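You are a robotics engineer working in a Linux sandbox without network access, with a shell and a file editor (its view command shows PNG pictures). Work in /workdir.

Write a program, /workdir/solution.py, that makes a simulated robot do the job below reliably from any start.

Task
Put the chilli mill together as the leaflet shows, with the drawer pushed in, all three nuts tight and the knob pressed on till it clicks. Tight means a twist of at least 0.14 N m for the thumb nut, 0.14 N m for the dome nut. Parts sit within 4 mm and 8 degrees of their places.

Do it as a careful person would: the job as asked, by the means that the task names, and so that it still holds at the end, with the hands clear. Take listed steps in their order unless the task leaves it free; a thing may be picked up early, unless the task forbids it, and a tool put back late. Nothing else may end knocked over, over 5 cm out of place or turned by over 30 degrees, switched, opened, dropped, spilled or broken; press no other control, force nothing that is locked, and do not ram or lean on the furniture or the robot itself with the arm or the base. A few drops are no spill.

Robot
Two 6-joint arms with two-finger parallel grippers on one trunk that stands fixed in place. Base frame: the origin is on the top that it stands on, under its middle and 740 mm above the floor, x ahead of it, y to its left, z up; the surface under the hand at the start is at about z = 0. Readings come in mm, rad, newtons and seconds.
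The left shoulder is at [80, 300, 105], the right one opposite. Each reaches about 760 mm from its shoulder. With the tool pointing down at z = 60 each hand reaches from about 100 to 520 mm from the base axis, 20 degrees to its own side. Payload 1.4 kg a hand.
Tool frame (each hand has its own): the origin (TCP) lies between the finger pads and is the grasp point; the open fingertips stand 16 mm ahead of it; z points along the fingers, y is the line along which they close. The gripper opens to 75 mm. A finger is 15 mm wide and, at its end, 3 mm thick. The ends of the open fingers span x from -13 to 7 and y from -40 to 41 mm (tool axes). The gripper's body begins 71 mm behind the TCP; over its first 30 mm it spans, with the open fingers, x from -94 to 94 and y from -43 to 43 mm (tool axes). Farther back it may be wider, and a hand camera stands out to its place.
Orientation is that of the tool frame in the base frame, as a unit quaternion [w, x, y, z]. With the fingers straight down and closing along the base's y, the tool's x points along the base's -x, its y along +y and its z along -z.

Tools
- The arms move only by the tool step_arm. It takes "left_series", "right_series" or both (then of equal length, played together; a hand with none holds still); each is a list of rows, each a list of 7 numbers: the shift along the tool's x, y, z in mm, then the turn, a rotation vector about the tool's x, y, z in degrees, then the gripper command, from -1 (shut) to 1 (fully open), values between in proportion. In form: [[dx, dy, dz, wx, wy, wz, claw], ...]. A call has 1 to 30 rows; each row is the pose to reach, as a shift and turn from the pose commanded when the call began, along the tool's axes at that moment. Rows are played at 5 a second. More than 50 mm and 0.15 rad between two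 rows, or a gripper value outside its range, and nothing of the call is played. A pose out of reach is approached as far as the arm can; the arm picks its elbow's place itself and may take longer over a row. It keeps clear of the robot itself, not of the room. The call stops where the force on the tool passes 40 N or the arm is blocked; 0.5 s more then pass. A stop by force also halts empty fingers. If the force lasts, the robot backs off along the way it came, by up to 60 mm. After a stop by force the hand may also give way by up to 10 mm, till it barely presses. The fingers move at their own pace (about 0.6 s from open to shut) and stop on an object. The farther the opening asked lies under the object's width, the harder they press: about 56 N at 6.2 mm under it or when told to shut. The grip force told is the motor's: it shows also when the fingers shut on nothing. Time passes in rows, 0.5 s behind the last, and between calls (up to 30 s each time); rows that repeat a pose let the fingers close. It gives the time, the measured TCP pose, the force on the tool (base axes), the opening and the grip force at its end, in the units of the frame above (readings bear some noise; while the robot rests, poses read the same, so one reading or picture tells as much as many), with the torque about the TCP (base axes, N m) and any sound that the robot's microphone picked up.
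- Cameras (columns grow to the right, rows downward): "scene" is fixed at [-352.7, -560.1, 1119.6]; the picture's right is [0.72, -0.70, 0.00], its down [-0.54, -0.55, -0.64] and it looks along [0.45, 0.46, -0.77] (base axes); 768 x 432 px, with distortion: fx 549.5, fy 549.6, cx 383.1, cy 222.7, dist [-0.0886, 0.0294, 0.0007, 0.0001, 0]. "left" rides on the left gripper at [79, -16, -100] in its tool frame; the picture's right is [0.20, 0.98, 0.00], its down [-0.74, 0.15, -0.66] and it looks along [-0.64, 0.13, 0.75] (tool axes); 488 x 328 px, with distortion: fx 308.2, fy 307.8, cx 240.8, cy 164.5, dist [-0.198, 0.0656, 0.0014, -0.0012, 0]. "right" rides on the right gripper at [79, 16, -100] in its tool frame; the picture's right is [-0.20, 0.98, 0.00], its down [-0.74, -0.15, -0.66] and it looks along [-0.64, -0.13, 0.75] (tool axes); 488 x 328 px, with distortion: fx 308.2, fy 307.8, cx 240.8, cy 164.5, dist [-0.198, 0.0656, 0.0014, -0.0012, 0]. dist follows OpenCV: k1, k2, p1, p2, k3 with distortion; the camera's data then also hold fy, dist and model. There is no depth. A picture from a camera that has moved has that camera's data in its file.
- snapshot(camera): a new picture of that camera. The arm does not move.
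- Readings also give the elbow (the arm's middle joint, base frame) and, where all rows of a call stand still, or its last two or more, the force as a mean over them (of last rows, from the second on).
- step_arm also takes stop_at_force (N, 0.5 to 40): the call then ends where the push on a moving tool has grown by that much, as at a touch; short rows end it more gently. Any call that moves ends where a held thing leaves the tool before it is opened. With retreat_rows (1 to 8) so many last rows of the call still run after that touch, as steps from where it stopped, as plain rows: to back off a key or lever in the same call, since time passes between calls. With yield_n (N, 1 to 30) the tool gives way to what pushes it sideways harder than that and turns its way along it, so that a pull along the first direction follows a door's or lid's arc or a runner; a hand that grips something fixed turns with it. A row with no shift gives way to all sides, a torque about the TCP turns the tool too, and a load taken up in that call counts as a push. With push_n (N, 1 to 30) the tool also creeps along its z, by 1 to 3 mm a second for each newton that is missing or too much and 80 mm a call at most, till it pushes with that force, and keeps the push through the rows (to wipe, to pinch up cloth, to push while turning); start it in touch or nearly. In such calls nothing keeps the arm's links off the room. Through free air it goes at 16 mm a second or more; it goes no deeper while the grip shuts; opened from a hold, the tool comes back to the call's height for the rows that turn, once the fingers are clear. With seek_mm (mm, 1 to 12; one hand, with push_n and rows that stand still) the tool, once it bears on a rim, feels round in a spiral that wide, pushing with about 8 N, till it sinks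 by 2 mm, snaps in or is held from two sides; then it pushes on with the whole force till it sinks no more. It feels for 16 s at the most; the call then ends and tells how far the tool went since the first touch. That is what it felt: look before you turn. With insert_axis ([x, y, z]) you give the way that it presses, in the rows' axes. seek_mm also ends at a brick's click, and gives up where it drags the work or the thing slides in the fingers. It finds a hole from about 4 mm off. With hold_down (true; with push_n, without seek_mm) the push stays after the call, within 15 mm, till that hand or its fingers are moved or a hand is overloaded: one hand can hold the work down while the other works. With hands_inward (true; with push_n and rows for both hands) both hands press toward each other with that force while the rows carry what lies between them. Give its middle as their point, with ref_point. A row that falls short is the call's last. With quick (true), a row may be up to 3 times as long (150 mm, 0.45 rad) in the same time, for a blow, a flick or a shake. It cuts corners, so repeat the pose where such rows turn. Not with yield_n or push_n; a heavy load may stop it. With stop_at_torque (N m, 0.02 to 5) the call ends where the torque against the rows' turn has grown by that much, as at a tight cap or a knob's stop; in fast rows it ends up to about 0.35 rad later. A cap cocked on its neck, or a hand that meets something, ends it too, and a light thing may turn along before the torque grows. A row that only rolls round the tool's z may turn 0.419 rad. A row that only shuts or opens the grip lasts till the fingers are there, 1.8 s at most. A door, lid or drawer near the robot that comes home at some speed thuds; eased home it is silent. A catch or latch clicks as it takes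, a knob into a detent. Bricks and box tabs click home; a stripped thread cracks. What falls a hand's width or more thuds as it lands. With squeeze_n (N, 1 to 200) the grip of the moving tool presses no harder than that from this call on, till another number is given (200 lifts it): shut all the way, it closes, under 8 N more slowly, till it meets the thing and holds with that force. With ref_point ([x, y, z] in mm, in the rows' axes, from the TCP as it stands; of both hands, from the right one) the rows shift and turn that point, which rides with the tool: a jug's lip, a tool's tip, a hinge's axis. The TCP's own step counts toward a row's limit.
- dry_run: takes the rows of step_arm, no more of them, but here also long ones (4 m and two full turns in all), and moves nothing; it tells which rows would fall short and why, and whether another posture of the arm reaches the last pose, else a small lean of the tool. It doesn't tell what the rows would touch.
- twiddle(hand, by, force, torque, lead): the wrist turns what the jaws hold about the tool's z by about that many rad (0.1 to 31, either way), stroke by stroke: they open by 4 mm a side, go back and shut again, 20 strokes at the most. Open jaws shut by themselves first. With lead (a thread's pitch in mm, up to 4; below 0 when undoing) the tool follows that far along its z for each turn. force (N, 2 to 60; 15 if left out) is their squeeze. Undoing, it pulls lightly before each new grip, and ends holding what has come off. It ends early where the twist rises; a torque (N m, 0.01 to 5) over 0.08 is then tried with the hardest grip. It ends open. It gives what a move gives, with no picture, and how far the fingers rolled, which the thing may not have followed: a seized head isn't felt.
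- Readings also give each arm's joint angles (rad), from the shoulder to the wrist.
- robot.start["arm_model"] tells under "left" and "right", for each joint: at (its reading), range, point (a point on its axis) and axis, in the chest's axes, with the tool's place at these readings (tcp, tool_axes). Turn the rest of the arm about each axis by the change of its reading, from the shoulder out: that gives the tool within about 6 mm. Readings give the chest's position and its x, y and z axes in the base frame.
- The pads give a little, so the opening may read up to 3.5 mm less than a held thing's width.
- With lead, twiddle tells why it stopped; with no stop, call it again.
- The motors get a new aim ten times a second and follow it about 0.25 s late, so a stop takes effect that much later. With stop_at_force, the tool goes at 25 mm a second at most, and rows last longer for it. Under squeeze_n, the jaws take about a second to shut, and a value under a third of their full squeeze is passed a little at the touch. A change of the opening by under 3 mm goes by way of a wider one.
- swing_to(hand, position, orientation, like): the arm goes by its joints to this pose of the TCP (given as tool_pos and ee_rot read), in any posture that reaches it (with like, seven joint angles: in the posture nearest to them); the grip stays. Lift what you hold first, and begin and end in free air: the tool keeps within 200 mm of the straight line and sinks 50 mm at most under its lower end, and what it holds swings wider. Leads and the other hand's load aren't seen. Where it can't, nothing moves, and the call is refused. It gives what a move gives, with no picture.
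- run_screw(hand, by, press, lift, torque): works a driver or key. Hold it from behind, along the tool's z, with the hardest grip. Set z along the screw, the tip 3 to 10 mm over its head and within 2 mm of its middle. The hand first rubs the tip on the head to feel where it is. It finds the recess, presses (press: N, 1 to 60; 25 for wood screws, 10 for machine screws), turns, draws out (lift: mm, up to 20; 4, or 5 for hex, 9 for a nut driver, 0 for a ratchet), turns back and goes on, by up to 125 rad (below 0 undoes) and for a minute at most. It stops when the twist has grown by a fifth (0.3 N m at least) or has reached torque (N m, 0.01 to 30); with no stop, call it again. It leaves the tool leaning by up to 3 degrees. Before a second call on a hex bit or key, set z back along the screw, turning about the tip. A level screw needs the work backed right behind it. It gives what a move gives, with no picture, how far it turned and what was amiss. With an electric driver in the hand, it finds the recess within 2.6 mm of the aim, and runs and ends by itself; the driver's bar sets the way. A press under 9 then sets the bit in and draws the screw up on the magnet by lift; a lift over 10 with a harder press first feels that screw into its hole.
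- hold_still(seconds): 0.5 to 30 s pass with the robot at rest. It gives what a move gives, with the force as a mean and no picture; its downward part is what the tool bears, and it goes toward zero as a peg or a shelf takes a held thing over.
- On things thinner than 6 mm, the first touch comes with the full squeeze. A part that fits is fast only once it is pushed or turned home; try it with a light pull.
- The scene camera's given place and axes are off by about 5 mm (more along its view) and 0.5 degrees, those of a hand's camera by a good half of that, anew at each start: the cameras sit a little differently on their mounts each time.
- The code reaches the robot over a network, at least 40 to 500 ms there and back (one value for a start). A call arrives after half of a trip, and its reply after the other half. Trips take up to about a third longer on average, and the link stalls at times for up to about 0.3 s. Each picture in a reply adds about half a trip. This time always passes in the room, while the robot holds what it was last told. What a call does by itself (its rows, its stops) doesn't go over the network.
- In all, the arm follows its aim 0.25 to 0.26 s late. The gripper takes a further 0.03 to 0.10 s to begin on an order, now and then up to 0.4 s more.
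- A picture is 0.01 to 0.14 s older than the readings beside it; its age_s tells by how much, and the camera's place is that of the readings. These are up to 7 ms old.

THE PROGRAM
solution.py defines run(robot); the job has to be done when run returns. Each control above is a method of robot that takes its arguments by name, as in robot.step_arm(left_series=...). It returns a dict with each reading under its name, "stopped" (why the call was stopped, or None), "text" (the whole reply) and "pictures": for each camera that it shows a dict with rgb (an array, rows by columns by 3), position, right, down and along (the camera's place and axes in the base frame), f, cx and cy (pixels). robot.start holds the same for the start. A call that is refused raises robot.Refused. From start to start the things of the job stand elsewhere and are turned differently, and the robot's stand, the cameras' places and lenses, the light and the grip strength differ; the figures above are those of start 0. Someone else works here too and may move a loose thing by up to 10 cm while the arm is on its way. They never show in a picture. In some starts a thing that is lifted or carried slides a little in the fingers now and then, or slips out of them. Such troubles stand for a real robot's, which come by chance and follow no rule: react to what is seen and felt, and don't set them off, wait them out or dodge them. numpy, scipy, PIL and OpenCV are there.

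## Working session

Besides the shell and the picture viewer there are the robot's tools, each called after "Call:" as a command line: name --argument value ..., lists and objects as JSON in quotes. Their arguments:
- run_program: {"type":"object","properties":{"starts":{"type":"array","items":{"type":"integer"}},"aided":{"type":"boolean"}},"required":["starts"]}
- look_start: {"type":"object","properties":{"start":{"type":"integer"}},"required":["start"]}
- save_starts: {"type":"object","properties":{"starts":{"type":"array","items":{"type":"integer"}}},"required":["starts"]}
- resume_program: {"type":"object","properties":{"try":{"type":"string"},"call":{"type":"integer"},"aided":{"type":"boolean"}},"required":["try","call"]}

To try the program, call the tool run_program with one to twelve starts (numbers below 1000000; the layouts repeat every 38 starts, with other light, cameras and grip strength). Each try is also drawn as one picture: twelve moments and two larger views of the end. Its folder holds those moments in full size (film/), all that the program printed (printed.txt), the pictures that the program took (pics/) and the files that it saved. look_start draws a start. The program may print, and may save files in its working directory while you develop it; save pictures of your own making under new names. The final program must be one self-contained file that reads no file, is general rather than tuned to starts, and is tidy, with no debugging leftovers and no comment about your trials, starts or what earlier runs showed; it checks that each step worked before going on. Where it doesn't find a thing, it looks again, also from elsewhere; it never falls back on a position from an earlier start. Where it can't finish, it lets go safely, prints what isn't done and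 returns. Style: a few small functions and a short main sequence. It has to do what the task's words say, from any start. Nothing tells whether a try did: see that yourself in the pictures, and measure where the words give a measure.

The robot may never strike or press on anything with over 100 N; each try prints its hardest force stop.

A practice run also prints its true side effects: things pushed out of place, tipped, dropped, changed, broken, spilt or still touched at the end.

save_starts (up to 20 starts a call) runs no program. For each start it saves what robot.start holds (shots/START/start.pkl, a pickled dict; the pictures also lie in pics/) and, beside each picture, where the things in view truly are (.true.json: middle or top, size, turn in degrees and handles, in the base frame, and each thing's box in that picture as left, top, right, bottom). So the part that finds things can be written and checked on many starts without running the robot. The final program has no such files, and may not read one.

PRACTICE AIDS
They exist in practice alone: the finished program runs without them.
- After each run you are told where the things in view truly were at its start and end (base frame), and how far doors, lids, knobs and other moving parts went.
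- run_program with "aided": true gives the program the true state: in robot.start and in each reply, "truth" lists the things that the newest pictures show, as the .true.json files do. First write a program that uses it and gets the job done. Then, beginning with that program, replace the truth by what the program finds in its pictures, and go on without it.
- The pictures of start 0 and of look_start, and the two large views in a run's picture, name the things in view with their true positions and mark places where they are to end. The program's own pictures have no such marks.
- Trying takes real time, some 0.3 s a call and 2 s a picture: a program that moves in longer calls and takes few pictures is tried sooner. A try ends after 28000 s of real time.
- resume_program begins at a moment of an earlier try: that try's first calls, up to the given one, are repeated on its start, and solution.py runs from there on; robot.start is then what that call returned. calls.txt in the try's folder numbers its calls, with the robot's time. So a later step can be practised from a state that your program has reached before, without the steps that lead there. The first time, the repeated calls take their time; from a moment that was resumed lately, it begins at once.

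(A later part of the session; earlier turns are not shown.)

```bash
cd /workdir/dev; cat src/40_arm.py
```

```text
# ---------------------------------------------------------------- arms

PAD = 9                     # the middle of the finger pads lies this far ahead of the TCP
OPEN = 75
AXES = (2, 1, 1, 1, 0, 2)   # of the joints: swivel, shoulder, elbow, wrist pitch, wrist yaw, roll
STIFFNESS = np.array([80, 80, 80, 10, 10, 10])     # of the joints, N m per rad
# How far a joint sags, and how far friction keeps it behind its aim: in rad, without and per unit of leverage.
SAG = np.array([(0, -3.3, -22, -4.5, 0, 0), (0, 7.9, 22.4, 26.3, 0, 0)]) / 1000
DRAG = np.array([(5, 1.2, 5.6, 7.5, 17, 14), (0, 16.2, 12, 50, 0, 0)]) / 1000
# Errors of the readings: joint offsets, sag of the pitch joints, place of the base, and a rest that varies with posture.
ERRORS = spread(*[0.025] * 6, *[0.015] * 3, 11, 11, 3, *[0.004] * 6)

# Rods that the robot keeps apart, as (frame, start, end, radius): foot, shoulder, upper arm, forearm, wrist, hand.
RODS = [(7, (16, 84, 38), (16, -84, 38), 26), (0, (6, 0, 91), (14, 0, 103), 55), (1, (27, 0, -11), (226, 0, 22), 38),
        (2, (-36, 0, -21), (250, 0, -22), 53), (3, (0, 0, -33), (74, 0, 74), 31), (6, (-44, 0, -168), (-44, 0, -166), 35),
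        *((6, (1, 37 * side, 15), (x, 57 * side, -63), 3) for side in (1, -1) for x in (3, -98)),
        (6, (-41, 63, -65), (-41, -63, -65), 1)]
MAST_RODS = np.array([(-6, 0, 6), (10, 0, 69)]), np.array([(2, 0, 13), (-203, 0, 531)]), np.array([61, 20])


def rod_gap(some, others):
    """The least gap between two sets of rods, each given as (starts, extents, radii)."""
    u, v, w = some[1][..., None, :], others[1][..., None, :, :], some[0][..., None, :] - others[0][..., None, :, :]
    uu, uv, vv, uw, vw = (np.einsum('...k,...k', a, b) for a, b in ((u, u), (u, v), (v, v), (u, w), (v, w)))
    s = np.clip((uv * vw - uw * vv) / (uu * vv - uv ** 2 + 1e-6), 0, 1)
    t = np.clip((uv * s + vw) / vv, 0, 1)
    s = np.clip((uv * t - uw) / uu, 0, 1)
    return (norm(w + s[..., None] * u - t[..., None] * v, axis=-1) - some[2][:, None] - others[2]).min((-1, -2))


def spin(axis, angle):
    """Poses turned about one coordinate axis by angles in radians."""
    pose = np.zeros(np.shape(angle) + (4, 4)) + np.eye(4)
    a, b = (axis + 1) % 3, (axis + 2) % 3
    pose[..., a, a] = pose[..., b, b] = np.cos(angle)
    pose[..., b, a], pose[..., a, b] = np.sin(angle), -np.sin(angle)
    return pose


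def hand_balls(side, opening):
    """The hand as rows of (x, y, z, radius, room wanted) in the tool's frame."""
    balls = []
    for z, count in ((13.2, 4), (8, 4), (2, 4), (-5, 5), (-13, 5), (-24, 5), (-38, 5), (-54, 4)):
        radius = np.interp(z, (-62, -13, 13.6), (14, 3.6, 1.5))
        back = np.interp(z, (-62, -13, 13.6), (-74, -33, -7))
        balls += [(x, y * (opening / 2 + radius), z, radius, np.interp(z, (-30, 13), (12, 4)))
                  for x in np.linspace(back + radius, 7 - radius, count) for y in (1, -1)]
    balls += [(x, y * (opening / 2 + 10), z, 9, 11) for x, z in ((-88, -64), (-74, -60)) for y in (1, -1)]
    balls += [(x, y, -86, 20, 14) for x in (-78, -44, -8) for y in (-30, 0, 30)]
    balls += [(-44, 0, z, 38, 15) for z in (-115, -160)]
    y = -16 if side == 'left' else 16
    return np.array(balls + [(85, y, -107, 26, 12), (55, y, -108, 9, 12), (30, y, -116, 9, 12), (5, y, -124, 9, 12)])


def hand_cover(tool, opening):
    """The parts of the hand that show in its camera."""
    return [Thing(shape, tool @ move(y=side * opening / 2)) for side, shape in FINGERS.items()] + [Thing(PALM, tool)]


class Arm:
    """One arm: its kinematics, the errors of its readings as learnt from pictures, and its moves."""

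    def __init__(self, robot, side):
        self.robot, self.side, self.twin = robot, side, None
        model, chest = robot.start['arm_model'][side], np.array(robot.start['chest position'])
        joints = [0, 1, 3, 4, 5, 6]
        points, axes = np.array(model['point'])[joints] + chest, np.array(model['axis'])[joints]
        tool = frame(Rotation.from_matrix(np.transpose(model['tool_axes'])).as_matrix(), model['tcp'] + chest)
        wrist = points[4] + axes[4] * ((points[5] - points[4]) @ axes[4])
        self.base = points[0] * (1, 1, 0)
        self.shoulder = norm((points[1] - self.base)[:2]), points[1, 2]
        self.lengths = norm(np.diff([*points[1:4], wrist], axis=0), axis=1)
        self.offset = (tool[:3, 3] - wrist) @ tool[:3, :3]
        self.links = [move(*self.base), move(self.shoulder[0], 0, self.shoulder[1]), move(self.lengths[0]),
                      move(self.lengths[1]), move(self.lengths[2], pitch=90), move()]
        self.read = self.inverse(tool)
        ranges = np.array(model['range'])[joints]
        middle = (self.read + ranges.mean(1) - np.array(model['at'])[joints]) * (0, 1, 1, 1, 0, 0)
        self.limits = middle - np.ptp(ranges, axis=1) / 2, middle + np.ptp(ranges, axis=1) / 2
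        self.limits[0][2] = 0.25                                # the elbow stays bent

        self.stated_mount = inv(tool) @ View(robot.start['pictures'][side]).pose
        self.mount, self.mount_spread = self.stated_mount, spread(2, 2, 3.5, 0.2, 0.2, 0.2)
        self.error, self.error_spread = np.zeros(18), ERRORS
        self.sighted_at, self.white = self.read, np.full(3, 160)
        self.aim, self.adrift = self.read, True                 # adrift: the commanded pose is not known exactly
        self.trim = np.zeros((2, 6))                            # corrects SAG and DRAG
        self.claw, self.opening = 1.0, robot.start[side + '_width']
        self.refusals = []                                      # (joints, mm that the robot stops short of them)
        self.load, self.grip = None, None                       # the thing held, and its pose in the tool's frame
        self.parked = self.nearest(move(*self.base, yaw=30 * np.sign(self.base[1])) @ move(215, 0, 260, pitch=160))

    def chain(self, joints):
        """The frames of the six joints and of the tool."""
        frames, pose = [], np.eye(4)
        for k, link in enumerate(self.links):
            pose = pose @ link @ spin(AXES[k], joints[..., k])
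            frames.append(pose)
        return frames + [pose @ move(*self.offset)]

    def forward(self, joints):
        return self.chain(joints)[-1]

    def inverse(self, tool):
        """Joint angles for tool poses; the elbow is straight for a pose out of reach."""
        x, y, z = np.moveaxis(apply(tool, -self.offset[None])[..., 0, :] - self.base, -1, 0)
        swivel = np.arctan2(y, x)
        local = spin(2, -swivel) @ tool
        pitch = np.arctan2(-local[..., 2, 2], local[..., 0, 2])
        yaw = np.arcsin(np.clip(-local[..., 1, 2], -1, 1))
        roll = np.arctan2(local[..., 1, 0], local[..., 1, 1])
        upper, fore, hand = self.lengths
        out, down = np.hypot(x, y) - self.shoulder[0] - hand * np.cos(pitch), self.shoulder[1] - z - hand * np.sin(pitch)
        elbow = np.arccos(np.clip((out ** 2 + down ** 2 - upper ** 2 - fore ** 2) / (2 * upper * fore), -1, 1))
        shoulder = np.arctan2(down, out) - np.arctan2(fore * np.sin(elbow), upper + fore * np.cos(elbow))
        return np.stack([swivel, shoulder, elbow, pitch - shoulder - elbow, yaw, roll], -1)

    def leverage(self, joints):
        """A measure of the weight that each joint bears."""
        reach = self.lengths * np.cos(np.cumsum(joints[..., 1:4], -1)) * (1, 1, 2)
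        leverage = np.zeros(joints.shape)
        leverage[..., 1:4] = np.cumsum(reach[..., ::-1], -1)[..., ::-1] / 300
        return leverage

    def bias(self, read, error):
        """True joint angles less their readings."""
        return error[..., :6] + error[..., 12:] + error[..., [6, 6, 7, 8, 6, 6]] * self.leverage(read)

    def tool_at(self, read, error=None):
        """Where the tool truly is at these readings."""
        error = self.error if error is None else error
        tool = self.forward(read + self.bias(read, error))
        tool[..., :3, 3] += error[..., 9:12]
        return tool

    def joints_for(self, tool):
        """The readings at which the tool is truly at these poses."""
        true = self.inverse(move(*-self.error[9:12]) @ tool)
        return true - self.bias(true - self.bias(true, self.error), self.error)

    def nearest(self, tool, point=(0, 0, 0)):
        """Joints for tool poses; where the joint limits ask for it, the tool leans about a point of it."""
        low, high = self.limits[0] + 0.05, self.limits[1] - 0.05
        joints, wanted = self.joints_for(tool), tool @ move(*point)

        def miss(joints):
            return untwist(inv(wanted) @ self.tool_at(joints) @ move(*point)) * (1, 1, 1, 0.3, 0.3, 0.3)

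        for _ in range(12 * np.any((joints < low) | (joints > high))):
            joints = np.clip(joints, low, high)
            error = miss(joints)[..., None]
            slopes = (np.stack([miss(joints + step) for step in 1e-4 * np.eye(6)], -2) - error[..., None, :, 0]) / 1e-4
            slopes *= ~np.where((slopes @ error)[..., 0] > 0, joints <= low, joints >= high)[..., None]
            damping = 30 + 300 * norm(error[..., :3, :], axis=-2, keepdims=True)
            joints = joints - np.linalg.solve(slopes @ np.swapaxes(slopes, -1, -2) + damping * np.eye(6), slopes @ error)[..., 0]
        return np.clip(joints, low, high)

    def slack(self, joints):
        return np.minimum(joints - self.limits[0], self.limits[1] - joints)

    def rods(self, joints):
        frames = self.chain(joints) + [spin(2, 0 * joints[..., 0]) @ move(*self.base)]
        y = -np.sign(self.base[1])
        rods = [*RODS, (6, (87, 16 * y, -110), (82, 27 * y, -112), 12)]
        ends = np.stack([apply(frames[k], np.array([start, end])) for k, start, end, _ in rods], -3)
        return ends[..., 0, :], ends[..., 1, :] - ends[..., 0, :], np.array([rod[3] for rod in rods])

    def self_gap(self, joints, others):
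        """About the room that is left before the robot keeps the arm off itself, the mast or the other arm."""
        rods, other = self.rods(joints), self.twin.rods(others)
        trunk, hand, limb = ([rods[0][..., k, :], rods[1][..., k, :], rods[2][k]] for k in (slice(3), slice(5, None), slice(3, None)))
        return np.minimum(rod_gap(hand, trunk), rod_gap(limb, [np.concatenate(both) for both in zip(other, MAST_RODS)]))

    def refusal_cost(self, joints):
        """What postures cost for being near one that the robot was found to stop short of."""
        return np.max([0 * joints[..., 0], *((15 + 8 * short) * (abs(joints - barred).max(-1) < 0.07) for barred, short in self.refusals)], 0)

    def allows(self, tool):
        """Ask the robot whether it lets the tool come down to a pose, unless its answer is already counted in."""
        above, there = self.nearest(np.array([move(z=120) @ tool, tool]))
        if self.refusal_cost(there):
            return True
        path = np.r_[np.linspace(self.read, above, 5)[1:], np.linspace(above, there, 5)[1:]]
        rows = untwist(inv(self.forward(self.aim)) @ self.forward(path + self.lead(path, self.ways(path))))
        text = self.robot.dry_run(**{self.side + '_series': np.c_[rows, np.zeros(8)].tolist()})['text']
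        refusal = re.search(r'short by ([\d.]+) mm.*no clear posture', text)
        if refusal:
            self.refusals.append((there, float(refusal[1])))
        return not refusal

    @property
    def tool(self):
        return self.tool_at(self.read)

    def balls(self, joints, opening):
        """Middles, radii and room wanted of balls that cover the hand and the arm."""
        frames = self.chain(joints + self.bias(joints, self.error))
        hand = hand_balls(self.side, opening)
        middles = [apply(frames[6], hand[:, :3])]
        middles += [apply(frames[k], np.outer(np.linspace(0.4, 1, 4), (self.lengths[k - 1], 0, 0))) for k in (1, 2)]
        middles += [apply(frames[3], np.array([(74, 0, 40), (74, 0, 75)]))]
        return (np.concatenate(middles, -2) + self.error[9:12],
                np.r_[hand[:, 3], [45] * 8, 37, 37], np.r_[hand[:, 4], [20] * 10])

    def body(self):
        """The arm as things that the other one keeps clear of."""
        frames = self.chain(self.read + self.bias(self.read, self.error))
        return [Thing(shape, move(*self.error[9:12]) @ frames[k]) for shape, k in ((LINK, 1), (LINK, 2), (WRIST, 3), (HAND, 6))]

    def call(self, control, **arguments):
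        """Use one of the robot's controls and take in its readings; a stop cancels the aims of both arms."""
        try:
            reply = getattr(self.robot, control)(**arguments)
        except self.robot.Refused as refusal:
            self.adrift = True
            raise Trouble('a move is refused: %s' % refusal)
        axes = Rotation.from_quat(np.roll(reply[self.side + '_ee_rot'], -1)).as_matrix()
        self.read = self.inverse(frame(axes, reply[self.side + '_tool_pos']))
        self.opening = reply[self.side + '_width']
        if self.load:
            self.load.pose = self.tool @ self.grip
        for arm in (self, self.twin) if reply['stopped'] else ():
            arm.aim, arm.adrift = arm.read, True
        return reply

    def reset_aim(self):
        """Command the pose that the arm has."""
        joints, here = self.read, self.forward(self.read)
        with suppress(Trouble):
            self.call('swing_to', hand=self.side, position=here[:3, 3].tolist(),
                      orientation=np.roll(Rotation.from_matrix(here[:3, :3]).as_quat(), 1).tolist())
            self.aim, self.adrift = joints, False

    def play(self, rows, **options):
        """One call of step_arm with rows of six joints and the claw; give its reply and the rows that are left."""
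        aims = np.r_[[self.aim], rows[:30, :6]]
        tools, played = self.forward(aims), len(aims) - 1
        series = np.c_[untwist(inv(tools[0]) @ tools[1:]), rows[:30, 6]]
        reply = self.call('step_arm', **{self.side + '_series': series.tolist()}, **options)
        self.claw = rows[played - 1, 6]
        if reply['stopped']:
            return reply, rows[:0]
        self.aim = aims[played]
        barred = re.search(r'out of reach.*row (\d+):.*short by ([\d.]+)', reply['text'])
        if barred:
            played, short = int(barred[1]), float(barred[2])
            self.refusals.append((aims[played] - self.lead(aims[played], 0), short))
            share = min(short / (norm((tools[played] - tools[played - 1])[:3, 3]) + 1e-6), 1)
            self.aim, self.adrift = aims[played] + share * (aims[played - 1] - aims[played]), True
            if short > 30:
                raise Trouble('a place is out of reach for the %s arm' % self.side)
        return reply, rows[played:]

    def command(self, aims, claws=None, **options):
        """Send joint aims in rows short enough for step_arm, going on past a few that the robot bars."""
        rows = np.c_[np.clip(aims, self.limits[0] + 0.003, self.limits[1] - 0.003),
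                     np.broadcast_to(self.claw if claws is None else claws, len(aims))]
        for _ in range(8):
            if self.adrift:
                self.reset_aim()
            legs = np.linspace(np.r_[[self.aim], rows[:-1, :6]], rows[:, :6], 9, axis=1)
            counts = [int(strides(self.forward(leg)).sum() * (0.39 if 'quick' in options else 1.15)) + 1 for leg in legs]
            reply, rows = self.play(np.concatenate([np.linspace([*leg[0], row[6]], row, count + 1)[1:]
                                                    for leg, row, count in zip(legs, rows, counts)]), **options)
            if not len(rows):
                return reply
        raise Trouble('a way is out of reach for the %s arm' % self.side)

    def lead(self, joints, way):
        """How far the aims must lie beyond joints that move a way, from -1 to 1."""
        leverage = self.leverage(joints)
        return way * (DRAG[0] + DRAG[1] * abs(leverage) + self.trim[1]) - SAG[0] - SAG[1] * leverage + self.trim[0]

    def ways(self, path):
        return np.clip(np.diff(path, axis=0, prepend=self.read[None]) / 0.0015, -1, 1)

    def ahead(self, path):
        """The aims that take the joints along a path in spite of friction, sag and the wrist's lag."""
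        lag = np.diff(path, axis=0, append=path[-1:]) * (0, 0, 0, 0.45, 0.45, 0.45)
        return path + self.lead(path, self.ways(path)) + lag

    def follow(self, path, rest=2, **options):
        aims = self.ahead(np.atleast_2d(path))
        return self.command([*aims, *[aims[-1]] * rest], **options)

    def line(self, goal, speed=100):
        """Joints for rows along a straight line to a tool pose, at about that many mm a second."""
        start = self.tool
        change = untwist(inv(start) @ goal)
        count = int(max(norm(change[:3]), 3 * norm(change[3:])) * 5 / speed) + 1
        return self.nearest(start @ twist(np.outer(np.arange(1, count + 1) / count, change)))

    def through(self, vias):
        """Joints by way of these ones, in steps of under half a row."""
        lengths = strides(self.forward(np.linspace(vias[:-1], vias[1:], 5))).sum(0)
        return np.concatenate([np.linspace(start, end, int(2.4 * length) + 2)[1:]
                               for start, end, length in zip(vias, vias[1:], lengths) if length > 0.05] or [vias[-1:]])

    def settle(self, path, within=1.0, limit=5):
        """Follow a path, then creep up on its end, learning the trim; tell whether the tool has come to stick."""
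        trim = self.trim
        for count in range(6):
            way = self.ways(path)[-1]
            reply = self.follow(path, rest=1)
            path, miss = path[-1:], np.clip(path[-1] - self.read, -0.012, 0.012) * (abs(way) == 1)
            self.trim = np.clip(0.97 * self.trim + 0.35 * np.array([miss, miss * way]), -0.012, 0.012)
            leaning = reply['stopped'] or 'leant on' in reply['text']
            off = np.inf if leaning else norm((self.forward(path[0]) - self.forward(self.read))[:3, 3])
            if off < within:
                return False
            if leaning or count > 1 and off > 10:
                break
        sticking = off > within + 0.7
        if sticking:
            self.trim = trim / 2
        if off > limit:
            raise Trouble('the %s arm does not get to its place' % self.side)
        return sticking

    def strain(self, joints, point, force):
        """How far the aims must lie beyond these joints to exert a force at a point."""
        frames = self.chain(joints)
        torques = [np.cross(point - f[:3, 3], force) @ f[:3, axis] for f, axis in zip(frames, AXES)]
        return np.array(torques) / 1000 / STIFFNESS

    def skid(self, point):
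        """How a point of the hand gives way for each mm that it is pushed up."""
        yielded = self.tool_at(self.read + self.strain(self.read, point, (0, 0, 0.1)))
        shift = apply(yielded @ inv(self.tool), point)[0] - point
        return shift / shift[2]

    def set_opening(self, opening, **options):
        claw = np.clip(2 * opening / OPEN - 1, -1, 1)
        if claw != self.claw or self.adrift or options:
            self.command([self.read + self.lead(self.read, 0)] * 2, claw, **options)

    def holds(self, kind):
        return abs(self.opening + 1 - kind.width) < 5

    def snapshot(self):
        view = View(self.robot.snapshot(camera=self.side)['pictures'][self.side])
        self.read = self.inverse(view.pose @ inv(self.stated_mount))
        self.anchor(view)
        return view

    def anchor(self, view):
        """Place the camera, the fingers and the load where the arm is now believed to be."""
        tool = self.tool
        view.pose = tool @ self.mount
        view.cover = hand_cover(tool, self.opening)
        if self.load:
            self.load.pose = tool @ self.grip

    def sight_fingers(self, view):
        """Learn from the fingers' edges how the camera sits on the hand."""
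        edges = view.edges(view.cover[:2])
        edges = edges[apply(inv(self.tool), edges[:, 0])[:, 2] > -50]
        fit = fit_edges(view, edges, view.pose, self.mount_spread)
        if fit.support > 0.3:
            self.mount, self.mount_spread = self.mount @ inv(twist(fit.twist)), fit.spread + spread(*[0.1] * 3, *[0.02] * 3)
            self.anchor(view)
        return fit

    def sight(self, view, fixed, others):
        """Learn the arm's errors from where fixed things show; doubt what was learnt before if they fit badly."""
        keep = np.exp(-norm(self.read - self.sighted_at) / 0.5)
        fade = np.r_[np.ones(12), [keep] * 6]
        self.error, self.error_spread = self.error * fade, fade[:, None] * self.error_spread * fade
        self.error_spread[12:, 12:] += spread(4, 4, 4, 4, 4, 8) * (1.25 - keep ** 2) / 1e6
        self.sighted_at = self.read
        self.anchor(view)
        error, tool, edges, best = self.error, self.tool, view.edges(fixed, others), Fit(np.zeros(6), None, 0.3)
        slopes = -untwist(inv(tool) @ self.tool_at(self.read, error + 1e-4 * np.eye(18))).T / 1e-4
        for known, handicap in ((self.error_spread, 0), (self.error_spread + ERRORS / 2, 0.1)):
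            prior = slopes @ known @ slopes.T
            fit = fit_edges(view, edges, tool, prior)
            if fit.support - handicap > best.support and fit.length > 250 + 4000 * handicap:
                best, gain = fit, known @ slopes.T @ inv(prior)
                self.error, self.error_spread = error + gain @ fit.twist, known - gain @ (prior - fit.spread) @ gain.T
            if best.support > 0.47 or fit.length < 650:
                break
        self.anchor(view)
        return best


def strides(tools):
    """The steps between tool poses as shares of the longest row that step_arm takes."""
    steps = untwist(inv(tools[:-1]) @ tools[1:])
    return np.maximum(norm(steps[..., :3], axis=-1) / 50, norm(steps[..., 3:], axis=-1) / 8.5)
```

```bash
cd /workdir/dev; cat src/50_plan.py
```

```text
# ---------------------------------------------------------------- planning

BLOCKED = 1000              # the cost of a pose that collides or is out of reach
TOO_DEAR = 100
AZIMUTHS = np.arange(0, 360, 10)
TILTS = np.arange(-172.5, 181, 7.5)
SKEWS = [move(z=PAD - abs(angle) / 7, roll=angle) @ move(z=-PAD) for angle in (0, 12, -12, 24, -24, 36, -36)]


@cache
def grips(kind):
    """Tool poses in a part's frame by (azimuth, tilt, height), and what each costs by itself."""
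    azimuth, tilt, height = np.meshgrid(AZIMUTHS, TILTS, kind.heights, indexing='ij')
    tools = move(z=height, yaw=azimuth) @ move(pitch=180 - tilt) @ move(z=-PAD)
    hand = hand_balls('left', kind.width + 6.5)
    gap = kind.shape.distance(apply(tools, hand[:, :3])) - hand[:, 3]
    clear = (gap > np.where(hand[:, 2] > -70, 2.5, 8)).all(-1) & (azimuth % kind.grip_step == 0)
    return tools, np.where(clear, ((tilt - 8) / 45) ** 2 + 0.05 * abs(height - kind.heights[0]), BLOCKED)


def without(things, *unwanted):
    return [thing for thing in things if thing not in unwanted]


def lifted(pose, rise=30):
    """The way straight up from a pose."""
    return move(z=np.linspace(0, rise, 3)) @ pose


def shortfall(share, bulk=0):
    """The cost of having only this share of the room wanted; what is bulky minds the last bit the most."""
    lack = np.maximum(1 - share, 0)
    return (lack ** 2 + bulk * lack ** 6).sum(-1) + BLOCKED * (share < 0).any(-1)


class Bench:
    """What is known of the things around the robot."""

    def __init__(self, robot):
        self.robot = robot
        self.arms = [Arm(robot, side) for side in ('left', 'right')]
        self.arms[0].twin, self.arms[1].twin = self.arms[::-1]
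        self.case = self.board = self.dish = None
        self.loose, self.fitted, self.clutter = [], [], []
        self.lost = []                  # parts that are gone from where they were, till they are found again
        self.mistakes = []              # all parts that were ever gone from where they were thought to be
        self.hints = []                 # what may be parts, during a search
        self.vain_looks = 0             # since a part was last picked up; they make the search less choosy
        self.unsteady = CRANK, KNOB     # fitted parts with too much play to place a camera by

    def near_arms(self):
        return [arm for arm in self.arms if abs(arm.base[1] - self.case.pose[1, 3]) < 760]

    def things(self):
        return [self.case, *self.fitted, *self.loose]

    def missing(self):
        kinds = [part.kind for part in self.loose + self.fitted]
        return [kind for kind in dict.fromkeys(PARTS) if kinds.count(kind) < PARTS.count(kind)]

    def off_board(self, points):
        """How far points lie outside the board's outline; below zero inside it."""
        x, y, _ = np.moveaxis(abs((points - self.board.pose[:3, 3]) @ self.board.pose[:3, :3]), -1, 0)
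        return corner_distance(x - 160, y - 380)

    def level(self, points):
        """The height of the table, the board, the case or its empty pocket under points."""
        on_case = self.case.distance(points * (1, 1, 0) + (0, 0, 60)) < 0
        pocket = (abs(points - self.case.pose[:3, 3])[..., :2].max(-1) < 18) & (len(self.fitted) < 2)
        return BOARD_TOP * (self.off_board(points) < 0) + CASE_TOP * on_case - 7.5 * pocket

    def way_out(self, part):
        """Poses straight up from a part till it is free; over the case that is above all of the mill."""
        foot = part.pose[:3, 3]
        rise = self.case.pose[2, 3] + (200 if self.fitted[1:] else 110) - foot[2] if self.level(foot) > CASE_TOP else 0
        return lifted(part.pose, max(rise, 30))

    def resting(self, shape, pose):
        """A pose moved up or down till the shape stands on what lies under it."""
        points = apply(pose, shape.points[::3])
        return move(z=(self.level(points) - points[:, 2]).max()) @ pose

    def forget(self, part):
        """A part is not where it was thought to be."""
        self.loose.remove(part)
        self.lost.append(part)
        self.mistakes.append(part)

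    def fixtures(self):
        trunk = move(*np.mean([arm.error[9:11] for arm in self.arms], 0))
        return [Thing(MAST_FOOT, trunk), Thing(MAST, trunk @ move(z=80, pitch=-20)),
                *(Thing(ARM_FOOT, trunk @ move(*arm.base)) for arm in self.arms)]

    def obstacles(self):
        around = [self.dish, Thing(DISH_FOOD, self.dish.pose), Thing(LEAFLET_ROOM, self.board.pose @ LEAFLET_BY_BOARD),
                  Thing(WALL, move(*self.board.pose[:2, 3]))]
        return [*self.things(), *self.clutter, *self.hints, *self.fixtures(), *around]

    def crowding(self, points, radii, room, obstacles):
        """The cost of balls coming near the table, the board and the obstacles."""
        share = (np.minimum(points[..., 2], self.board.distance(points)) - radii) / np.maximum(room - 2.5, 1.5)
        radii, room = np.broadcast_to(radii, share.shape), np.broadcast_to(room, share.shape)
        for thing in obstacles:
            near = ((points - thing.middle) ** 2).sum(-1) < (thing.shape.radius + radii + room) ** 2
            if near.any():
                share[near] = np.minimum(share[near], (thing.distance(points[near]) - radii[near]) / room[near])
        return shortfall(share.clip(-0.1), radii)

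    def posture_cost(self, arm, joints, opening, obstacles):
        """What postures cost for being near joint limits, a straight elbow, the robot itself or obstacles."""
        cost = 4 * shortfall((arm.slack(joints) - 0.03) / 0.15) + 25 * np.maximum(0.9 - joints[:, 2], 0) ** 2
        cost += arm.refusal_cost(joints)
        free = cost < BLOCKED
        if free.any():
            gaps = arm.self_gap(joints[free], arm.twin.read if arm.twin.load else arm.twin.parked)
            cost[free] += 9 * shortfall((gaps[:, None] + 4) / 26) + self.crowding(*arm.balls(joints[free], opening), obstacles) / 2
        return cost

    def stance_costs(self, kind, way, obstacles, so_far=0, skew=move(), dip=0.2):
        """By (arm, azimuth, tilt, height), so_far plus the cost of gripping a part at way[0] and holding it along the way."""
        tools, own = grips(kind)
        tools = tools @ skew
        costs = np.where((own < BLOCKED) & (tools[..., :3, 2] @ way[0][2, :3] < -dip), np.zeros((2, 1, 1, 1)) + so_far, BLOCKED)
        wide = min(kind.width + 12, OPEN)
        stances = [(way[0], 0, wide), (move(z=12) @ way[0], 38, wide)] + [(pose, 0, kind.width) for pose in way[1:]]
        for arm, cost in zip(self.arms, costs):
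            for pose, back, opening in stances:
                free = cost < TOO_DEAR
                if free.any():
                    joints = arm.joints_for(pose @ tools[free] @ move(z=-back))
                    cost[free] += self.posture_cost(arm, joints, opening, obstacles + (arm.twin.body() if arm.twin.load else [])) / 2
            free = cost < TOO_DEAR
            middle, eyes = apply(way[0], kind.shape.middle), (way[0] @ tools[free] @ arm.mount)[:, None, :3, 3]
            sight = middle + np.linspace(0.2, 0.8, 7)[:, None] * (eyes - middle)
            cost[free] += np.minimum(self.crowding(sight, 4, 10, obstacles), 4)
        return np.where(costs < TOO_DEAR, costs, BLOCKED)

    def path_cost(self, arm, path):
        """What joint rows cost for coming near anything with the arm or its load."""
        points, radii, room = arm.balls(path, arm.opening)
        if arm.load:
            carried = arm.load.shape.points[::len(arm.load.shape.points) // 60]
            points = np.concatenate([points, apply(arm.tool_at(path) @ arm.grip, carried)], 1)
            radii, room = np.r_[radii, [0] * len(carried)], np.r_[room, [4] * len(carried)]
        costs = self.crowding(points, radii, room + 16, without(self.obstacles() + arm.twin.body(), arm.load))
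        costs[:min(np.argmin(costs >= BLOCKED), 4)] /= 20      # the way out of a tight place
        return (3 * costs + np.clip(18 - arm.self_gap(path, arm.twin.read), 0, 50) ** 2 / 15 + arm.refusal_cost(path) / 2).sum()

    def route(self, arm, goal):
        """Joint rows from here to the goal, raised and swung in or out as far as what lies between asks."""
        ends = arm.tool_at(np.array([arm.read, goal]))
        x, y, _ = unit((arm.base - ends[:, :3, 3]) * (1, 1, 0)).T[:, None] * np.array([[0], [70], [-60], [-120]])
        heights = np.array([70, 120, 170, 220, 270, 330, 400])[:, None, None]
        options = [[arm.read, goal]]
        for (rise, fall), *swung in arm.nearest(move(x, y, np.maximum(heights - ends[:, 2, 3], 0)) @ ends):
            options += [[arm.read, rise, *vias, fall, goal] for vias in ([], *swung[:2])]
            options += [[arm.read, *vias, goal] for vias in swung[1:]]
        best, least = None, np.inf
        for path in sorted((arm.through(np.array(vias)) for vias in options), key=len):
            if 0.3 * len(path) < least and (cost := 0.3 * len(path) + self.path_cost(arm, path)) < least:
                best, least = path, cost
        if least >= 3 * BLOCKED:
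            raise Trouble('there is no free way for the %s arm' % arm.side)
        return best[(len(best) - 1) % 2::2]


@dataclass
class Carry:
    """One way to take a part from where it lies to a goal."""
    cost: float
    arm: Arm
    tool: np.ndarray        # the grip, in the part's frame
    goal: np.ndarray
    final: bool = True      # or the goal is a stopover
    skew: np.ndarray = field(default_factory=move)      # the hand closes leaning sideways, and that tips the part

    def pick(self, part):
        return part.pose @ self.tool @ self.skew


def cheapest(costs):
    return np.unravel_index(costs.argmin(), costs.shape)


def free_places(bench, part, obstacles, count=6):
    """Places on the board with room for a part, near it and the mill but apart from each other."""
    x, y = np.meshgrid(np.arange(-110, 111, 20), np.arange(-340, 341, 20))
    places = apply(bench.board.pose, np.c_[x.ravel(), y.ravel(), np.full(x.size, 25)])
    room = np.min([15 - bench.off_board(places), *(thing.distance(places) for thing in obstacles)], 0) - part.kind.width / 2
    worth = np.minimum(room, 65) - 0.08 * sum(norm(places - thing.middle, axis=1) for thing in (part, bench.case))
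    found = []
    while len(found) < count and (room > 20).any():
        found.append(places[np.argmax(np.where(room > 20, worth, -np.inf))])
        room[norm(places - found[-1], axis=1) < 100] = 0
    return found


def stopovers(bench, part, leans, tools):
    """Poses in which a part may be let go on the board, each with the pose that it then rests in.

    The part leans about the line along which one of the tools closes.
    """
    obstacles = [Thing(DRAWER_LANE, bench.case.pose), *without(bench.obstacles(), part)]
    tilts = {tuple(np.round(sign * angle * unit(tool[:3, 1] * (1, 1, 0)))) for tool in tools for angle in leans for sign in (1, -1)}
    for place, tilt, yaw in product(free_places(bench, part, obstacles), sorted(tilts), range(0, 360, 30)):
        angle = norm(tilt)
        final = 0 if angle <= part.kind.tipping else 90 if abs(angle - 90) < 16 else angle
        held, rest = (bench.resting(part.shape, move(*place, yaw=yaw) @ move(0, 0, 0, *a * unit(np.array(tilt))) @ move(*-part.shape.middle))
                      for a in (angle, final))
        points = apply(held, part.shape.points[::8])
        if bench.off_board(points).max() < -4 and all(thing.distance(points).min() > 16 for thing in obstacles):
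            yield held, rest


def pick_costs(bench, part, obstacles):
    """What each grip costs where a part lies, and the index of the skew that it needs."""
    (tools, own), costs = grips(part.kind), []
    for index, skew in enumerate(SKEWS):
        costs.append(bench.stance_costs(part.kind, bench.way_out(part), obstacles, own + 4 * ((index + 1) // 2), skew))
        for carry, penalty, angle in part.failed:
            near = norm(untwist(inv(tools @ skew) @ carry.tool @ carry.skew)[..., 3:], axis=-1) < angle
            costs[-1][bench.arms.index(carry.arm)] += penalty * near
        if costs[0].min() < 6:
            break
    return np.min(costs, 0), np.argmin(costs, 0)


def plan(bench, part, way, aside=False):
    """The cheapest carry that brings a part to way[0] or, failing that, to where it can be gripped better."""
    kind, obstacles = part.kind, without(bench.obstacles(), part)
    tools, own = grips(kind)
    turns = np.arange(0, len(AZIMUTHS), len(AZIMUTHS) // kind.symmetry)
    there = bench.stance_costs(kind, way, obstacles)
    there = np.array([np.roll(there, -turn, 1) for turn in turns])
    here, skews = pick_costs(bench, part, obstacles)
    direct = here + there + BLOCKED * (aside | (skews > 0))
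    turn, side, *grip = cheapest(direct)
    best = Carry(direct.min(), bench.arms[side], tools[tuple(grip)], way[0] @ move(yaw=AZIMUTHS[turns[turn]]))
    for leans, fee in (([0], 5), ([0.8 * kind.tipping, 90], 12), ([104], 20), ([135, 180], 60)):
        if best.cost < fee + 1 or here.min() >= BLOCKED or leans[0] and lean(part.pose) < 40 and best.cost < BLOCKED:
            break
        for held, rest in stopovers(bench, part, leans, [tools[cheapest(costs)] for costs in here if costs.min() < BLOCKED]):
            first = bench.stance_costs(kind, lifted(held), obstacles, np.where(here + fee < best.cost, here, BLOCKED))
            if first.min() + fee < min(best.cost, TOO_DEAR):
                second = bench.stance_costs(kind, lifted(rest), obstacles, own + there.min(0)).min()
                cost = fee + first.min() + min(second, 60 + lean(rest) / 5) + norm((held - part.pose)[:3, 3]) / 200
                if cost < best.cost:
                    side, *grip = cheapest(first)
                    best = Carry(cost, bench.arms[side], tools[tuple(grip)], held, False, SKEWS[skews[(side, *grip)]])
    return best
```

```bash
cd /workdir/dev; cat src/60_find.py src/65_search.py
```

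```text
# ---------------------------------------------------------------- finding

def balance(bench, arm, view):
    """Take the view's white from the board, or else from the camera's last picture of it."""
    x, y = np.meshgrid(np.arange(-150, 151, 20), np.arange(-370, 371, 20))
    points = apply(bench.board.pose, np.c_[x.ravel(), y.ravel(), np.full(x.size, BOARD_TOP)])
    points = points[view.unhidden(points, [bench.case, *view.cover, *view.near])]
    if len(points) > 30:
        arm.white = np.median(view.sample(view.smooth, view.pixels(points)[None])[0], 0)
    view.white = arm.white


def look(bench, arm):
    """A picture from the hand, its camera placed by the mill and, away from that, by the board."""
    view = arm.snapshot()
    if not arm.load and arm.opening > 25:
        arm.sight_fingers(view)
    view.near = bench.fixtures() + arm.twin.body() + arm.body()[:1]
    fixed = [bench.case, *(part for part in bench.fitted if part.kind not in bench.unsteady)]
    if norm((arm.tool - bench.case.pose)[:2, 3]) > 130:
        fixed.append(bench.board)
    arm.sight(view, fixed, without(bench.things(), *fixed))
    balance(bench, arm, view)
    return view


def go(bench, arm, joints):
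    make_room(bench, arm)
    if arm.follow(bench.route(arm, joints))['stopped'] or norm((arm.tool - arm.tool_at(joints))[:3, 3]) > 35:
        raise Trouble('the %s arm was stopped on its way' % arm.side)


def travel(bench, arm, tool):
    go(bench, arm, arm.nearest(tool))


def guesses_for(bench, part):
    """Poses that a resting part may have, with the play of their tilt: as believed, or leaning on the board's edge."""
    pose, foot = part.pose, part.pose[:3, 3]
    level = min((0, BOARD_TOP), key=lambda z: abs(z - foot[2]))
    upright = move(*foot[:2], (level + foot[2]) / 2, yaw=heading(pose))
    guesses = [(upright, 0.7) if lean(pose) < 3 and abs(level - foot[2]) < 5 else (pose, 3)]
    if lean(pose) < 40 and foot[2] < 16 and -6 < bench.off_board(foot) < 0.6 * part.kind.width:
        hinge = np.cross((0, 0, 1), unit(bench.off_board(foot + np.eye(3)) - bench.off_board(foot)))
        for angle in (0, 17, 30):
            leaning = twist([*part.middle, *angle * hinge]) @ move(yaw=heading(pose)) @ move(*-part.shape.middle)
            guesses.append((bench.resting(part.shape, leaning), 3.5))
    return guesses


def track(bench, view, part, sigma):
    """Correct a resting part's pose from a picture; tell how well it shows, 0 if it does not."""
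    guesses, others, best = guesses_for(bench, part), without(bench.things(), part), 0.3
    for play, handicap in ((sigma, 0), (3 * sigma, 0.08)):
        for index, (guess, tilt) in enumerate(guesses):
            prior = spread(play, play, max(2, play / 2), tilt, tilt, min(1.5 * play, 12))
            pose, fit = fit_thing(view, Thing(part.shape, guess, part.kind), prior, others, guesses=int(2 + play / 4))
            if fit.support - handicap - 0.02 * bool(index) > best:
                best, part.pose = fit.support - handicap, pose
        if best > 0.45:
            break
    return best * (best > 0.3)


def close_look(bench, point, used=()):
    """A picture of a point from near by, if possible from another side than the views used so far."""
    azimuth, tilt = np.meshgrid(np.arange(0, 360, 20), (-15, 0, 15, 30))
    tools = move(*point, yaw=azimuth.ravel()) @ move(pitch=180 - tilt.ravel()) @ move(z=np.array([[-75], [-120], [-165]]))
    tools, obstacles, costs = tools.reshape(-1, 4, 4), bench.obstacles(), []
    solid = [thing for thing in obstacles if thing.distance(point) > 3]
    if SPINDLE in bench.missing():      # it is tall and may stand anywhere
        obstacles.append(Thing(UNSEEN, bench.board.pose))
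    for arm in bench.arms:
        joints, rays = arm.joints_for(tools), (tools @ arm.mount)[:, :3, 3] - point
        cost = bench.posture_cost(arm, joints, OPEN, obstacles) + 0.5 * abs(joints - arm.read).max(1) + norm(rays, axis=1) / 40
        cost += np.minimum(bench.crowding(point + np.linspace(0.15, 0.8, 8)[:, None] * rays[:, None], 4, 10, solid), 10)
        cost += sum(np.interp(unit(rays) @ unit(view.pose[:3, 3] - point), (0.5, 0.9, 1), (0, 2.4, 15)) for view in used)
        costs.append(cost + 4 * abs(unit(rays)[:, 2] - 0.7) + BLOCKED * bool(arm.load))
    side, best = cheapest(np.array(costs))
    if costs[side][best] >= BLOCKED:
        raise Trouble('a place cannot be looked at')
    arm = bench.arms[side]
    arm.set_opening(OPEN)
    travel(bench, arm, tools[best])
    return look(bench, arm)


def make_room(bench, arm):
    """Take the other arm out of this one's way."""
    other = arm.twin
    if not other.load and abs(other.read - other.parked)[:4].max() > 0.2:
        other.follow(bench.route(other, other.parked), rest=0)


# ---------------------------------------------------------------- searching

def find_mill(bench):
    """Place the case and its board by the scene camera, with the arms swung aside if they hide it."""
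    def fit_at(pivot):
        for play in (45, 6):
            edges = view.edges([Thing(CASE, pivot), Thing(BOARD, pivot @ BOARD_UNDER_CASE)])
            fit = fit_edges(view, edges, pivot, spread(play, play, 0.1, 0.02, 0.02, 1.5), guesses=1 + play // 40)
            pivot = pivot @ twist(fit.twist)
        return pivot, fit

    for swivel in (0, -0.5, 0.3):
        for arm in bench.arms:
            arm.follow(arm.line(move(z=max(200 - arm.tool[2, 3], 0)) @ arm.tool, 150))
            arm.follow(np.r_[swivel * np.sign(arm.base[1]), arm.read[1:]])
        view = View(bench.robot.snapshot(camera='scene')['pictures']['scene'])
        view.near = bench.fixtures() + [thing for arm in bench.arms for thing in arm.body()]
        pose, fit = max((fit_at(move(x, y, BOARD_TOP)) for x in (240, 380) for y in range(-600, 601, 100)),
                        key=lambda option: option[1].evidence)
        if fit.support > 0.5 and fit.length > 700:
            bench.case, bench.board = Thing(CASE, pose), Thing(BOARD, pose @ BOARD_UNDER_CASE)
            bench.dish = Thing(DISH, bench.board.pose @ DISH_BY_BOARD)
            return
    raise Trouble('the mill is not found')


def outlooks(bench, arm, reaches):
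    """Postures above all that may stand on the board, with the hand as steep as the wrist allows."""
    wrists = [(0, 0)] + [(s * yaw, s * roll) for s in (1, -1) for yaw in (0, -0.45) for roll in (0.7, 1.3, 1.85)]
    joints = np.array([straight + (swivel, 0, 0, 0, *wrist) for swivel in np.arange(-1.75, 1.8, 0.35) for wrist in wrists
                       for straight in arm.nearest(move(*arm.base) @ move(np.array(reaches), 0, 180, pitch=180))])
    return joints[bench.posture_cost(arm, joints, OPEN, bench.obstacles() + [Thing(UNSEEN, bench.board.pose)]) < 5]


def clearness(bench, arm, joints, spots):
    """How well, from 0 to 1, the hand's camera shows spots from each of these postures."""
    cameras = arm.tool_at(joints) @ arm.mount
    local = apply(inv(cameras), spots)
    x, y, z = np.moveaxis(local, -1, 0)
    eyes, distance = cameras[:, None, :3, 3], norm(local, axis=-1)
    clear = (abs(x) < 0.8 * z) & (abs(y) < 0.5 * z) & (distance < 560)
    cover = np.concatenate([apply(inv(arm.mount) @ t.pose, t.shape.faces) for t in hand_cover(np.eye(4), OPEN)])
    clear[clear] = ~hidden(local[clear], cover)
    for share in (0.06, 0.12, 0.2, 0.3):
        clear[clear] = bench.case.distance((spots + share * (eyes - spots))[clear]) > 0
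    steepness = (eyes - spots)[..., 2] / distance
    return clear * np.interp(distance, (380, 560), (1, 0)) * np.interp(steepness, (0.35, 0.6), (0, 1))


def sweep(bench, reaches):
    """Pictures from one outlook after another, each chosen to show the most of what is still unseen."""
    spots = table_grid(bench, 25).reshape(-1, 3)
    on_case = spots[:, 2] > CASE_TOP
    want = 1 / (1 + np.maximum(bench.off_board(spots), 0) / 100)
    want += sum(8 * np.exp(-norm((spots - part.middle)[:, :2], axis=1) / 70) for part in bench.lost)
    want *= np.min([thing.distance(spots) for thing in bench.fixtures()], 0) > 0
    want /= want.sum()
    options = [(arm, outlooks(bench, arm, reaches)) for arm in bench.near_arms()]
    options = [(arm, *option) for arm, joints in options for option in zip(joints, clearness(bench, arm, joints, spots))]

    def gain(arm, joints, shows):
        worth = shows @ want * (1 if arm.error.any() else 0.3) + 0.5 * shows[on_case].mean() * (not arm.error.any())
        return worth / (1 + 0.25 * abs(joints - arm.read).max())

    while options:
        gains = [gain(*option) for option in options]
        if max(gains) < 0.008:
            return
        arm, joints, shows = options.pop(np.argmax(gains))
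        with suppress(Trouble):
            arm.set_opening(OPEN)
            go(bench, arm, joints)
            want *= 1 - 0.9 * shows
            yield look(bench, arm)


def table_grid(bench, pitch):
    """Points just over the surfaces on which parts may lie."""
    x, y = np.meshgrid(np.arange(-290, 182, pitch), np.arange(-480, 481, pitch))
    points = apply(bench.board.pose, np.stack([x, y, 0 * x], -1))
    points[..., 2] = bench.level(points) + 9
    return points


def explained(bench, view, things, width):
    """A mask of the lines on which the edges of the board, the dish, the hand and the given things show."""
    mask = np.zeros(view.smooth.shape[:2], np.uint8)
    for middle, extent in view.edges([bench.board, bench.dish, *view.cover, *things]):
        cv2.polylines(mask, [np.int32(view.pixels(middle + np.outer((-0.6, 0.6), extent)).round())], False, 1, width)
    return mask


def ignore_known(bench, view):
    """Keep the edges of fixed things from passing for those of a loose part."""
    view.grain = view.grain * np.float32(1 - 0.6 * explained(bench, view, [bench.case, *bench.fitted], 3))[..., None]


def oddness(bench, view, grid):
    """From 0 to 1, how full of unexplained edges a picture is at points of the grid; NaN where they are hidden."""
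    contrast = np.sqrt(sum(view.gradients[:2]))
    edgy = np.clip(contrast - 0.7 - 2 * np.median(contrast), 0, 1) * (1 - explained(bench, view, bench.things(), 7))
    points = grid.reshape(-1, 3)
    seen = view.unhidden(points, without(bench.obstacles(), *bench.hints) + view.cover + view.near)
    seen &= norm(points - view.pose[:3, 3], axis=1) < 620
    seen = cv2.erode(np.float32(seen.reshape(grid.shape[:2])), np.ones((3, 3)))
    odd = view.sample(cv2.GaussianBlur(edgy, (0, 0), 1.5), view.pixels(grid))
    share = cv2.GaussianBlur(seen, (0, 0), 2.2)
    return np.where(share > 0.6, cv2.GaussianBlur(odd * seen, (0, 0), 2.2), np.nan)


@cache
def rests(kind):
    """The tilts in which a part can lie, upright first; a round or square one may also lean on something."""
    tilt, turn = np.meshgrid(np.arange(0, 181, 3), np.arange(0, 360 / kind.symmetry, 15))
    poses, points = move(pitch=tilt) @ move(yaw=turn), kind.shape.points[::3]
    height = (poses[..., 2, :3] @ (points.mean(0) - points).T).max(-1)
    stable = (height <= minimum_filter(height, (5, 9), mode=('wrap', 'nearest'))) & (tilt > 0) & ((tilt < 180) | (turn == 0))
    tilts = [move(), *poses[stable], *(move(pitch=angle) for angle in (27, 52, 72, 125) if kind.symmetry > 2)]
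    return [tilt for tilt in tilts if lean(tilt) < 95 or not kind.reversible]


def likeness(view, kind, points):
    """From 0 to 1, how well the pixels that show each of the points match a kind's colour."""
    mean, play = kind.colour
    return np.exp(-np.square((view.tints(points) - mean) / play).sum(1))


def rough_fits(bench, view, spot, kind, tipped):
    """A quick fit near a spot for each way in which a part may lie."""
    shape, ray, play = kind.shape, view.pose[:3, 3] - spot, 0.45 * kind.shape.radius
    for tilt in rests(kind)[:None if tipped else 1]:
        for yaw in np.arange(0, 360 / (kind.symmetry if abs(tilt[2, 2]) > 0.999 else 1), 18 if shape.radius > 40 else 30):
            part = Thing(shape, bench.resting(shape, move(*spot, yaw=yaw) @ tilt @ move(*-shape.middle)), kind)
            part.pose = move(*ray[:2] * (part.middle - spot)[2] / ray[2]) @ part.pose
            pivot, edges = move(*part.middle), view.edges([part])
            stride = len(edges) // 70 + 1
            fit = fit_edges(view, edges[::stride] * [[1], [stride]], pivot, spread(play, play, 2, 4, 4, 7), guesses=1)
            part.pose = bench.resting(shape, pivot @ twist(fit.twist) @ inv(pivot) @ part.pose)
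            yield part, fit


def temper(bench, view, part, fit):
    """Lower a fit's support if edges of one direction are missing, the colour is wrong or the part would have tipped."""
    points = apply(part.pose, part.shape.points[::3])
    seen = view.unhidden(points, bench.things() + view.cover + view.near)
    fit.support = min(fit.support, fit.weakest + 0.2)
    fit.support *= min(1, 0.5 + 1.7 * likeness(view, part.kind, points[seen]).mean()) if seen.any() else 0
    fit.support -= 0.03 * (lean(part.pose) > 20)
    fit.share = seen.mean()
    return fit


def matches(bench, view, spot, kind, tipped):
    """Parts of a kind that may explain a spot by their edges and their colour, each with its fit."""
    options = sorted(rough_fits(bench, view, spot, kind, tipped), key=lambda option: -option[1].evidence)
    upright, others = ([option for option in options if (lean(option[0].pose) < 20) == wanted] for wanted in (True, False))
    for part, fit in upright[:3] + others[:4]:
        if fit.support > 0.24:
            part.pose, fit = max((fit_thing(view, Thing(kind.shape, guess, kind), spread(4, 4, 3, 5, 5, 5), bench.things(), guesses=1)
                                  for guess, _ in guesses_for(bench, part)), key=lambda option: option[1].support)
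        yield part, temper(bench, view, part, fit)


def identify(bench, view, spot, tipped):
    """The missing part that best explains a spot, and how sure that is."""
    x, y = np.meshgrid(*[np.arange(-18, 19, 3)] * 2)
    patch = spot + np.c_[x.ravel(), y.ravel(), 0 * x.ravel()]
    kinds = [kind for kind in bench.missing() if (likeness(view, kind, patch) > 0.4).mean() > 0.06]
    options = [option for kind in kinds for option in matches(bench, view, spot, kind, tipped)]
    part, fit = max(options, key=lambda option: option[1].evidence, default=(None, None))
    if not part or any(other.distance(part.middle) < 4 and other.shape.radius >= part.shape.radius for other in bench.loose):
        return None, 0
    mistakes = sum(other.kind is part.kind and norm((other.middle - part.middle)[:2]) < 12 for other in bench.mistakes)
    return part, fit.support * min(1, 0.15 + 1.2 * fit.share) - 0.04 * mistakes


def admit(bench, part, sureness, needed, hints):
    """Count a match as found if it is sure enough or bears out one of the hints; a fair one becomes a hint."""
    fair = sureness > 0.44
    if sureness > needed or fair and any(hint.kind is part.kind and norm(hint.middle - part.middle) < 8 for hint in hints):
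        bench.loose = [other for other in bench.loose if part.distance(other.middle) > 2] + [part]
        bench.hints = [hint for hint in bench.hints if hint.kind in bench.missing() and part.distance(hint.middle) > 10]
        return True
    if fair:
        bench.hints.append(part)
    return False


def recognise(bench, view, bare, close_to=None):
    """Add the missing parts that a picture shows, and mark in bare where it shows none. Give the odd spots that are left."""
    grid, tried, hints = table_grid(bench, 4), [], list(bench.hints)
    for part in bench.loose:
        if view.unhidden(apply(part.pose, part.shape.points[::5]), view.cover + [bench.case]).mean() > 0.7:
            track(bench, view, part, 4)
    ignore_known(bench, view)
    while True:
        odd = oddness(bench, view, grid)
        bare |= odd < 0.02
        odd = np.nan_to_num(odd) * ~bare
        peaks = (odd > 0.1) & (odd >= maximum_filter(odd, 13))
        for spot in [*grid[peaks][np.argsort(-odd[peaks])], *[close_to] * (close_to is not None)]:
            if all(norm(spot - other) > 20 for other in tried):
                tried.append(spot)
                close = close_to is not None and norm(spot - close_to) < 60
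                needed = max(0.46 - 0.03 * bench.vain_looks, 0.36) if close else 0.55
                if admit(bench, *identify(bench, view, spot, close), needed, hints):
                    break
        else:
            return list(grid[peaks])


def search(bench, done):
    """Look for the missing parts till done: where they were lost, all over the table, then closely at what is doubtful."""
    def examine(point, looks):
        used = []
        with suppress(Trouble):
            while len(used) < looks and not done():
                used.append(close_look(bench, point, used))
                recognise(bench, used[-1], bare, point)

    for reaches in ((210, 290, 380), (250, 330, 420)):
        bare, doubts = np.zeros(table_grid(bench, 4).shape[:2], bool), []
        for part in bench.lost:
            examine(part.middle * (1, 1, 0) + (0, 0, bench.level(part.middle) + 9), 1)
        for view in sweep(bench, reaches) if not done() else ():
            doubts += [(view, spot) for spot in recognise(bench, view, bare)]
            if done():
                break
        doubts = [(view, spot) for view, spot in doubts if not bare.ravel()[norm(table_grid(bench, 4) - spot, axis=2).argmin()]
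                  and all(part.distance(spot) > 12 for part in bench.things())]
        seen = []
        for _, spot in sorted(doubts, key=lambda doubt: -identify(bench, *doubt, True)[1]) if not done() else ():
            if len(seen) < 8 and all(norm(spot - other) > 45 for other in seen) and all(part.distance(spot) > 12 for part in bench.loose):
                seen.append(spot)
                examine(spot, 2 if len(seen) < 4 else 1)
        bench.lost = [part for part in bench.lost if part.kind in bench.missing()]
        if done():
            break
        bench.vain_looks += 1
    bench.hints = []
    return [spot for _, spot in doubts] if done() else []


def survey(bench):
    """Find the mill, its parts, and what else stands beside the board."""
    find_mill(bench)
    for spot in search(bench, lambda: not bench.missing()):
        if bench.off_board(spot) > 25 and all(part.distance(spot) > 50 for part in bench.loose):
            bench.clutter.append(Thing(CLUTTER, move(*spot[:2])))


def likeliest(bench, views, part):
    """The way to lie, near a part's pose, that two pictures agree on best; and its support in them."""
    def fits(option):
        found = []
        for view, play in zip([*views, *views], (3, 3, 1.5, 1.5)):
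            option.pose, fit = fit_thing(view, option, spread(*[play] * 6), bench.things(), guesses=1)
            found.append(temper(bench, view, option, fit))
        return option, found[2:]

    options = [option for view in views for option, fit in matches(bench, view, part.middle, part.kind, True) if fit.support > 0.25]
    option, found = max(map(fits, [Thing(part.shape, part.pose, part.kind), *options]),
                        key=lambda both: sum(fit.evidence for fit in both[1]))
    return option.pose, sum(fit.support * fit.length for fit in found) / (sum(fit.length for fit in found) + 20)


def scrutinise(bench, part):
    """Settle from two sides how a part lies, or forget it if it is not there."""
    views = [close_look(bench, part.middle)]
    views.append(close_look(bench, part.middle, views))
    for view in views:
        ignore_known(bench, view)
    bench.loose.remove(part)
    pose, support = likeliest(bench, views, part)
    bench.loose.append(part)
    if support > max(0.4 - 0.025 * bench.vain_looks, 0.28):
        part.pose, part.vetted = pose, True
    else:
        bench.vain_looks += 1
        bench.forget(part)


def locate(bench, kind):
    """The loose parts of a kind, looked for anew if none is known. Those that have tipped or were lost are checked."""
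    def known():
        return [part for part in bench.loose if part.kind is kind]

    for _ in range(4):
        if not known():
            search(bench, known)
        if not known():
            break
        for part in known():
            if not part.vetted and (lean(part.pose) > 20 or any(lost.kind is kind for lost in bench.mistakes)):
                scrutinise(bench, part)
        if known():
            return known()
    raise Trouble('the %s is not found' % kind.name)
```

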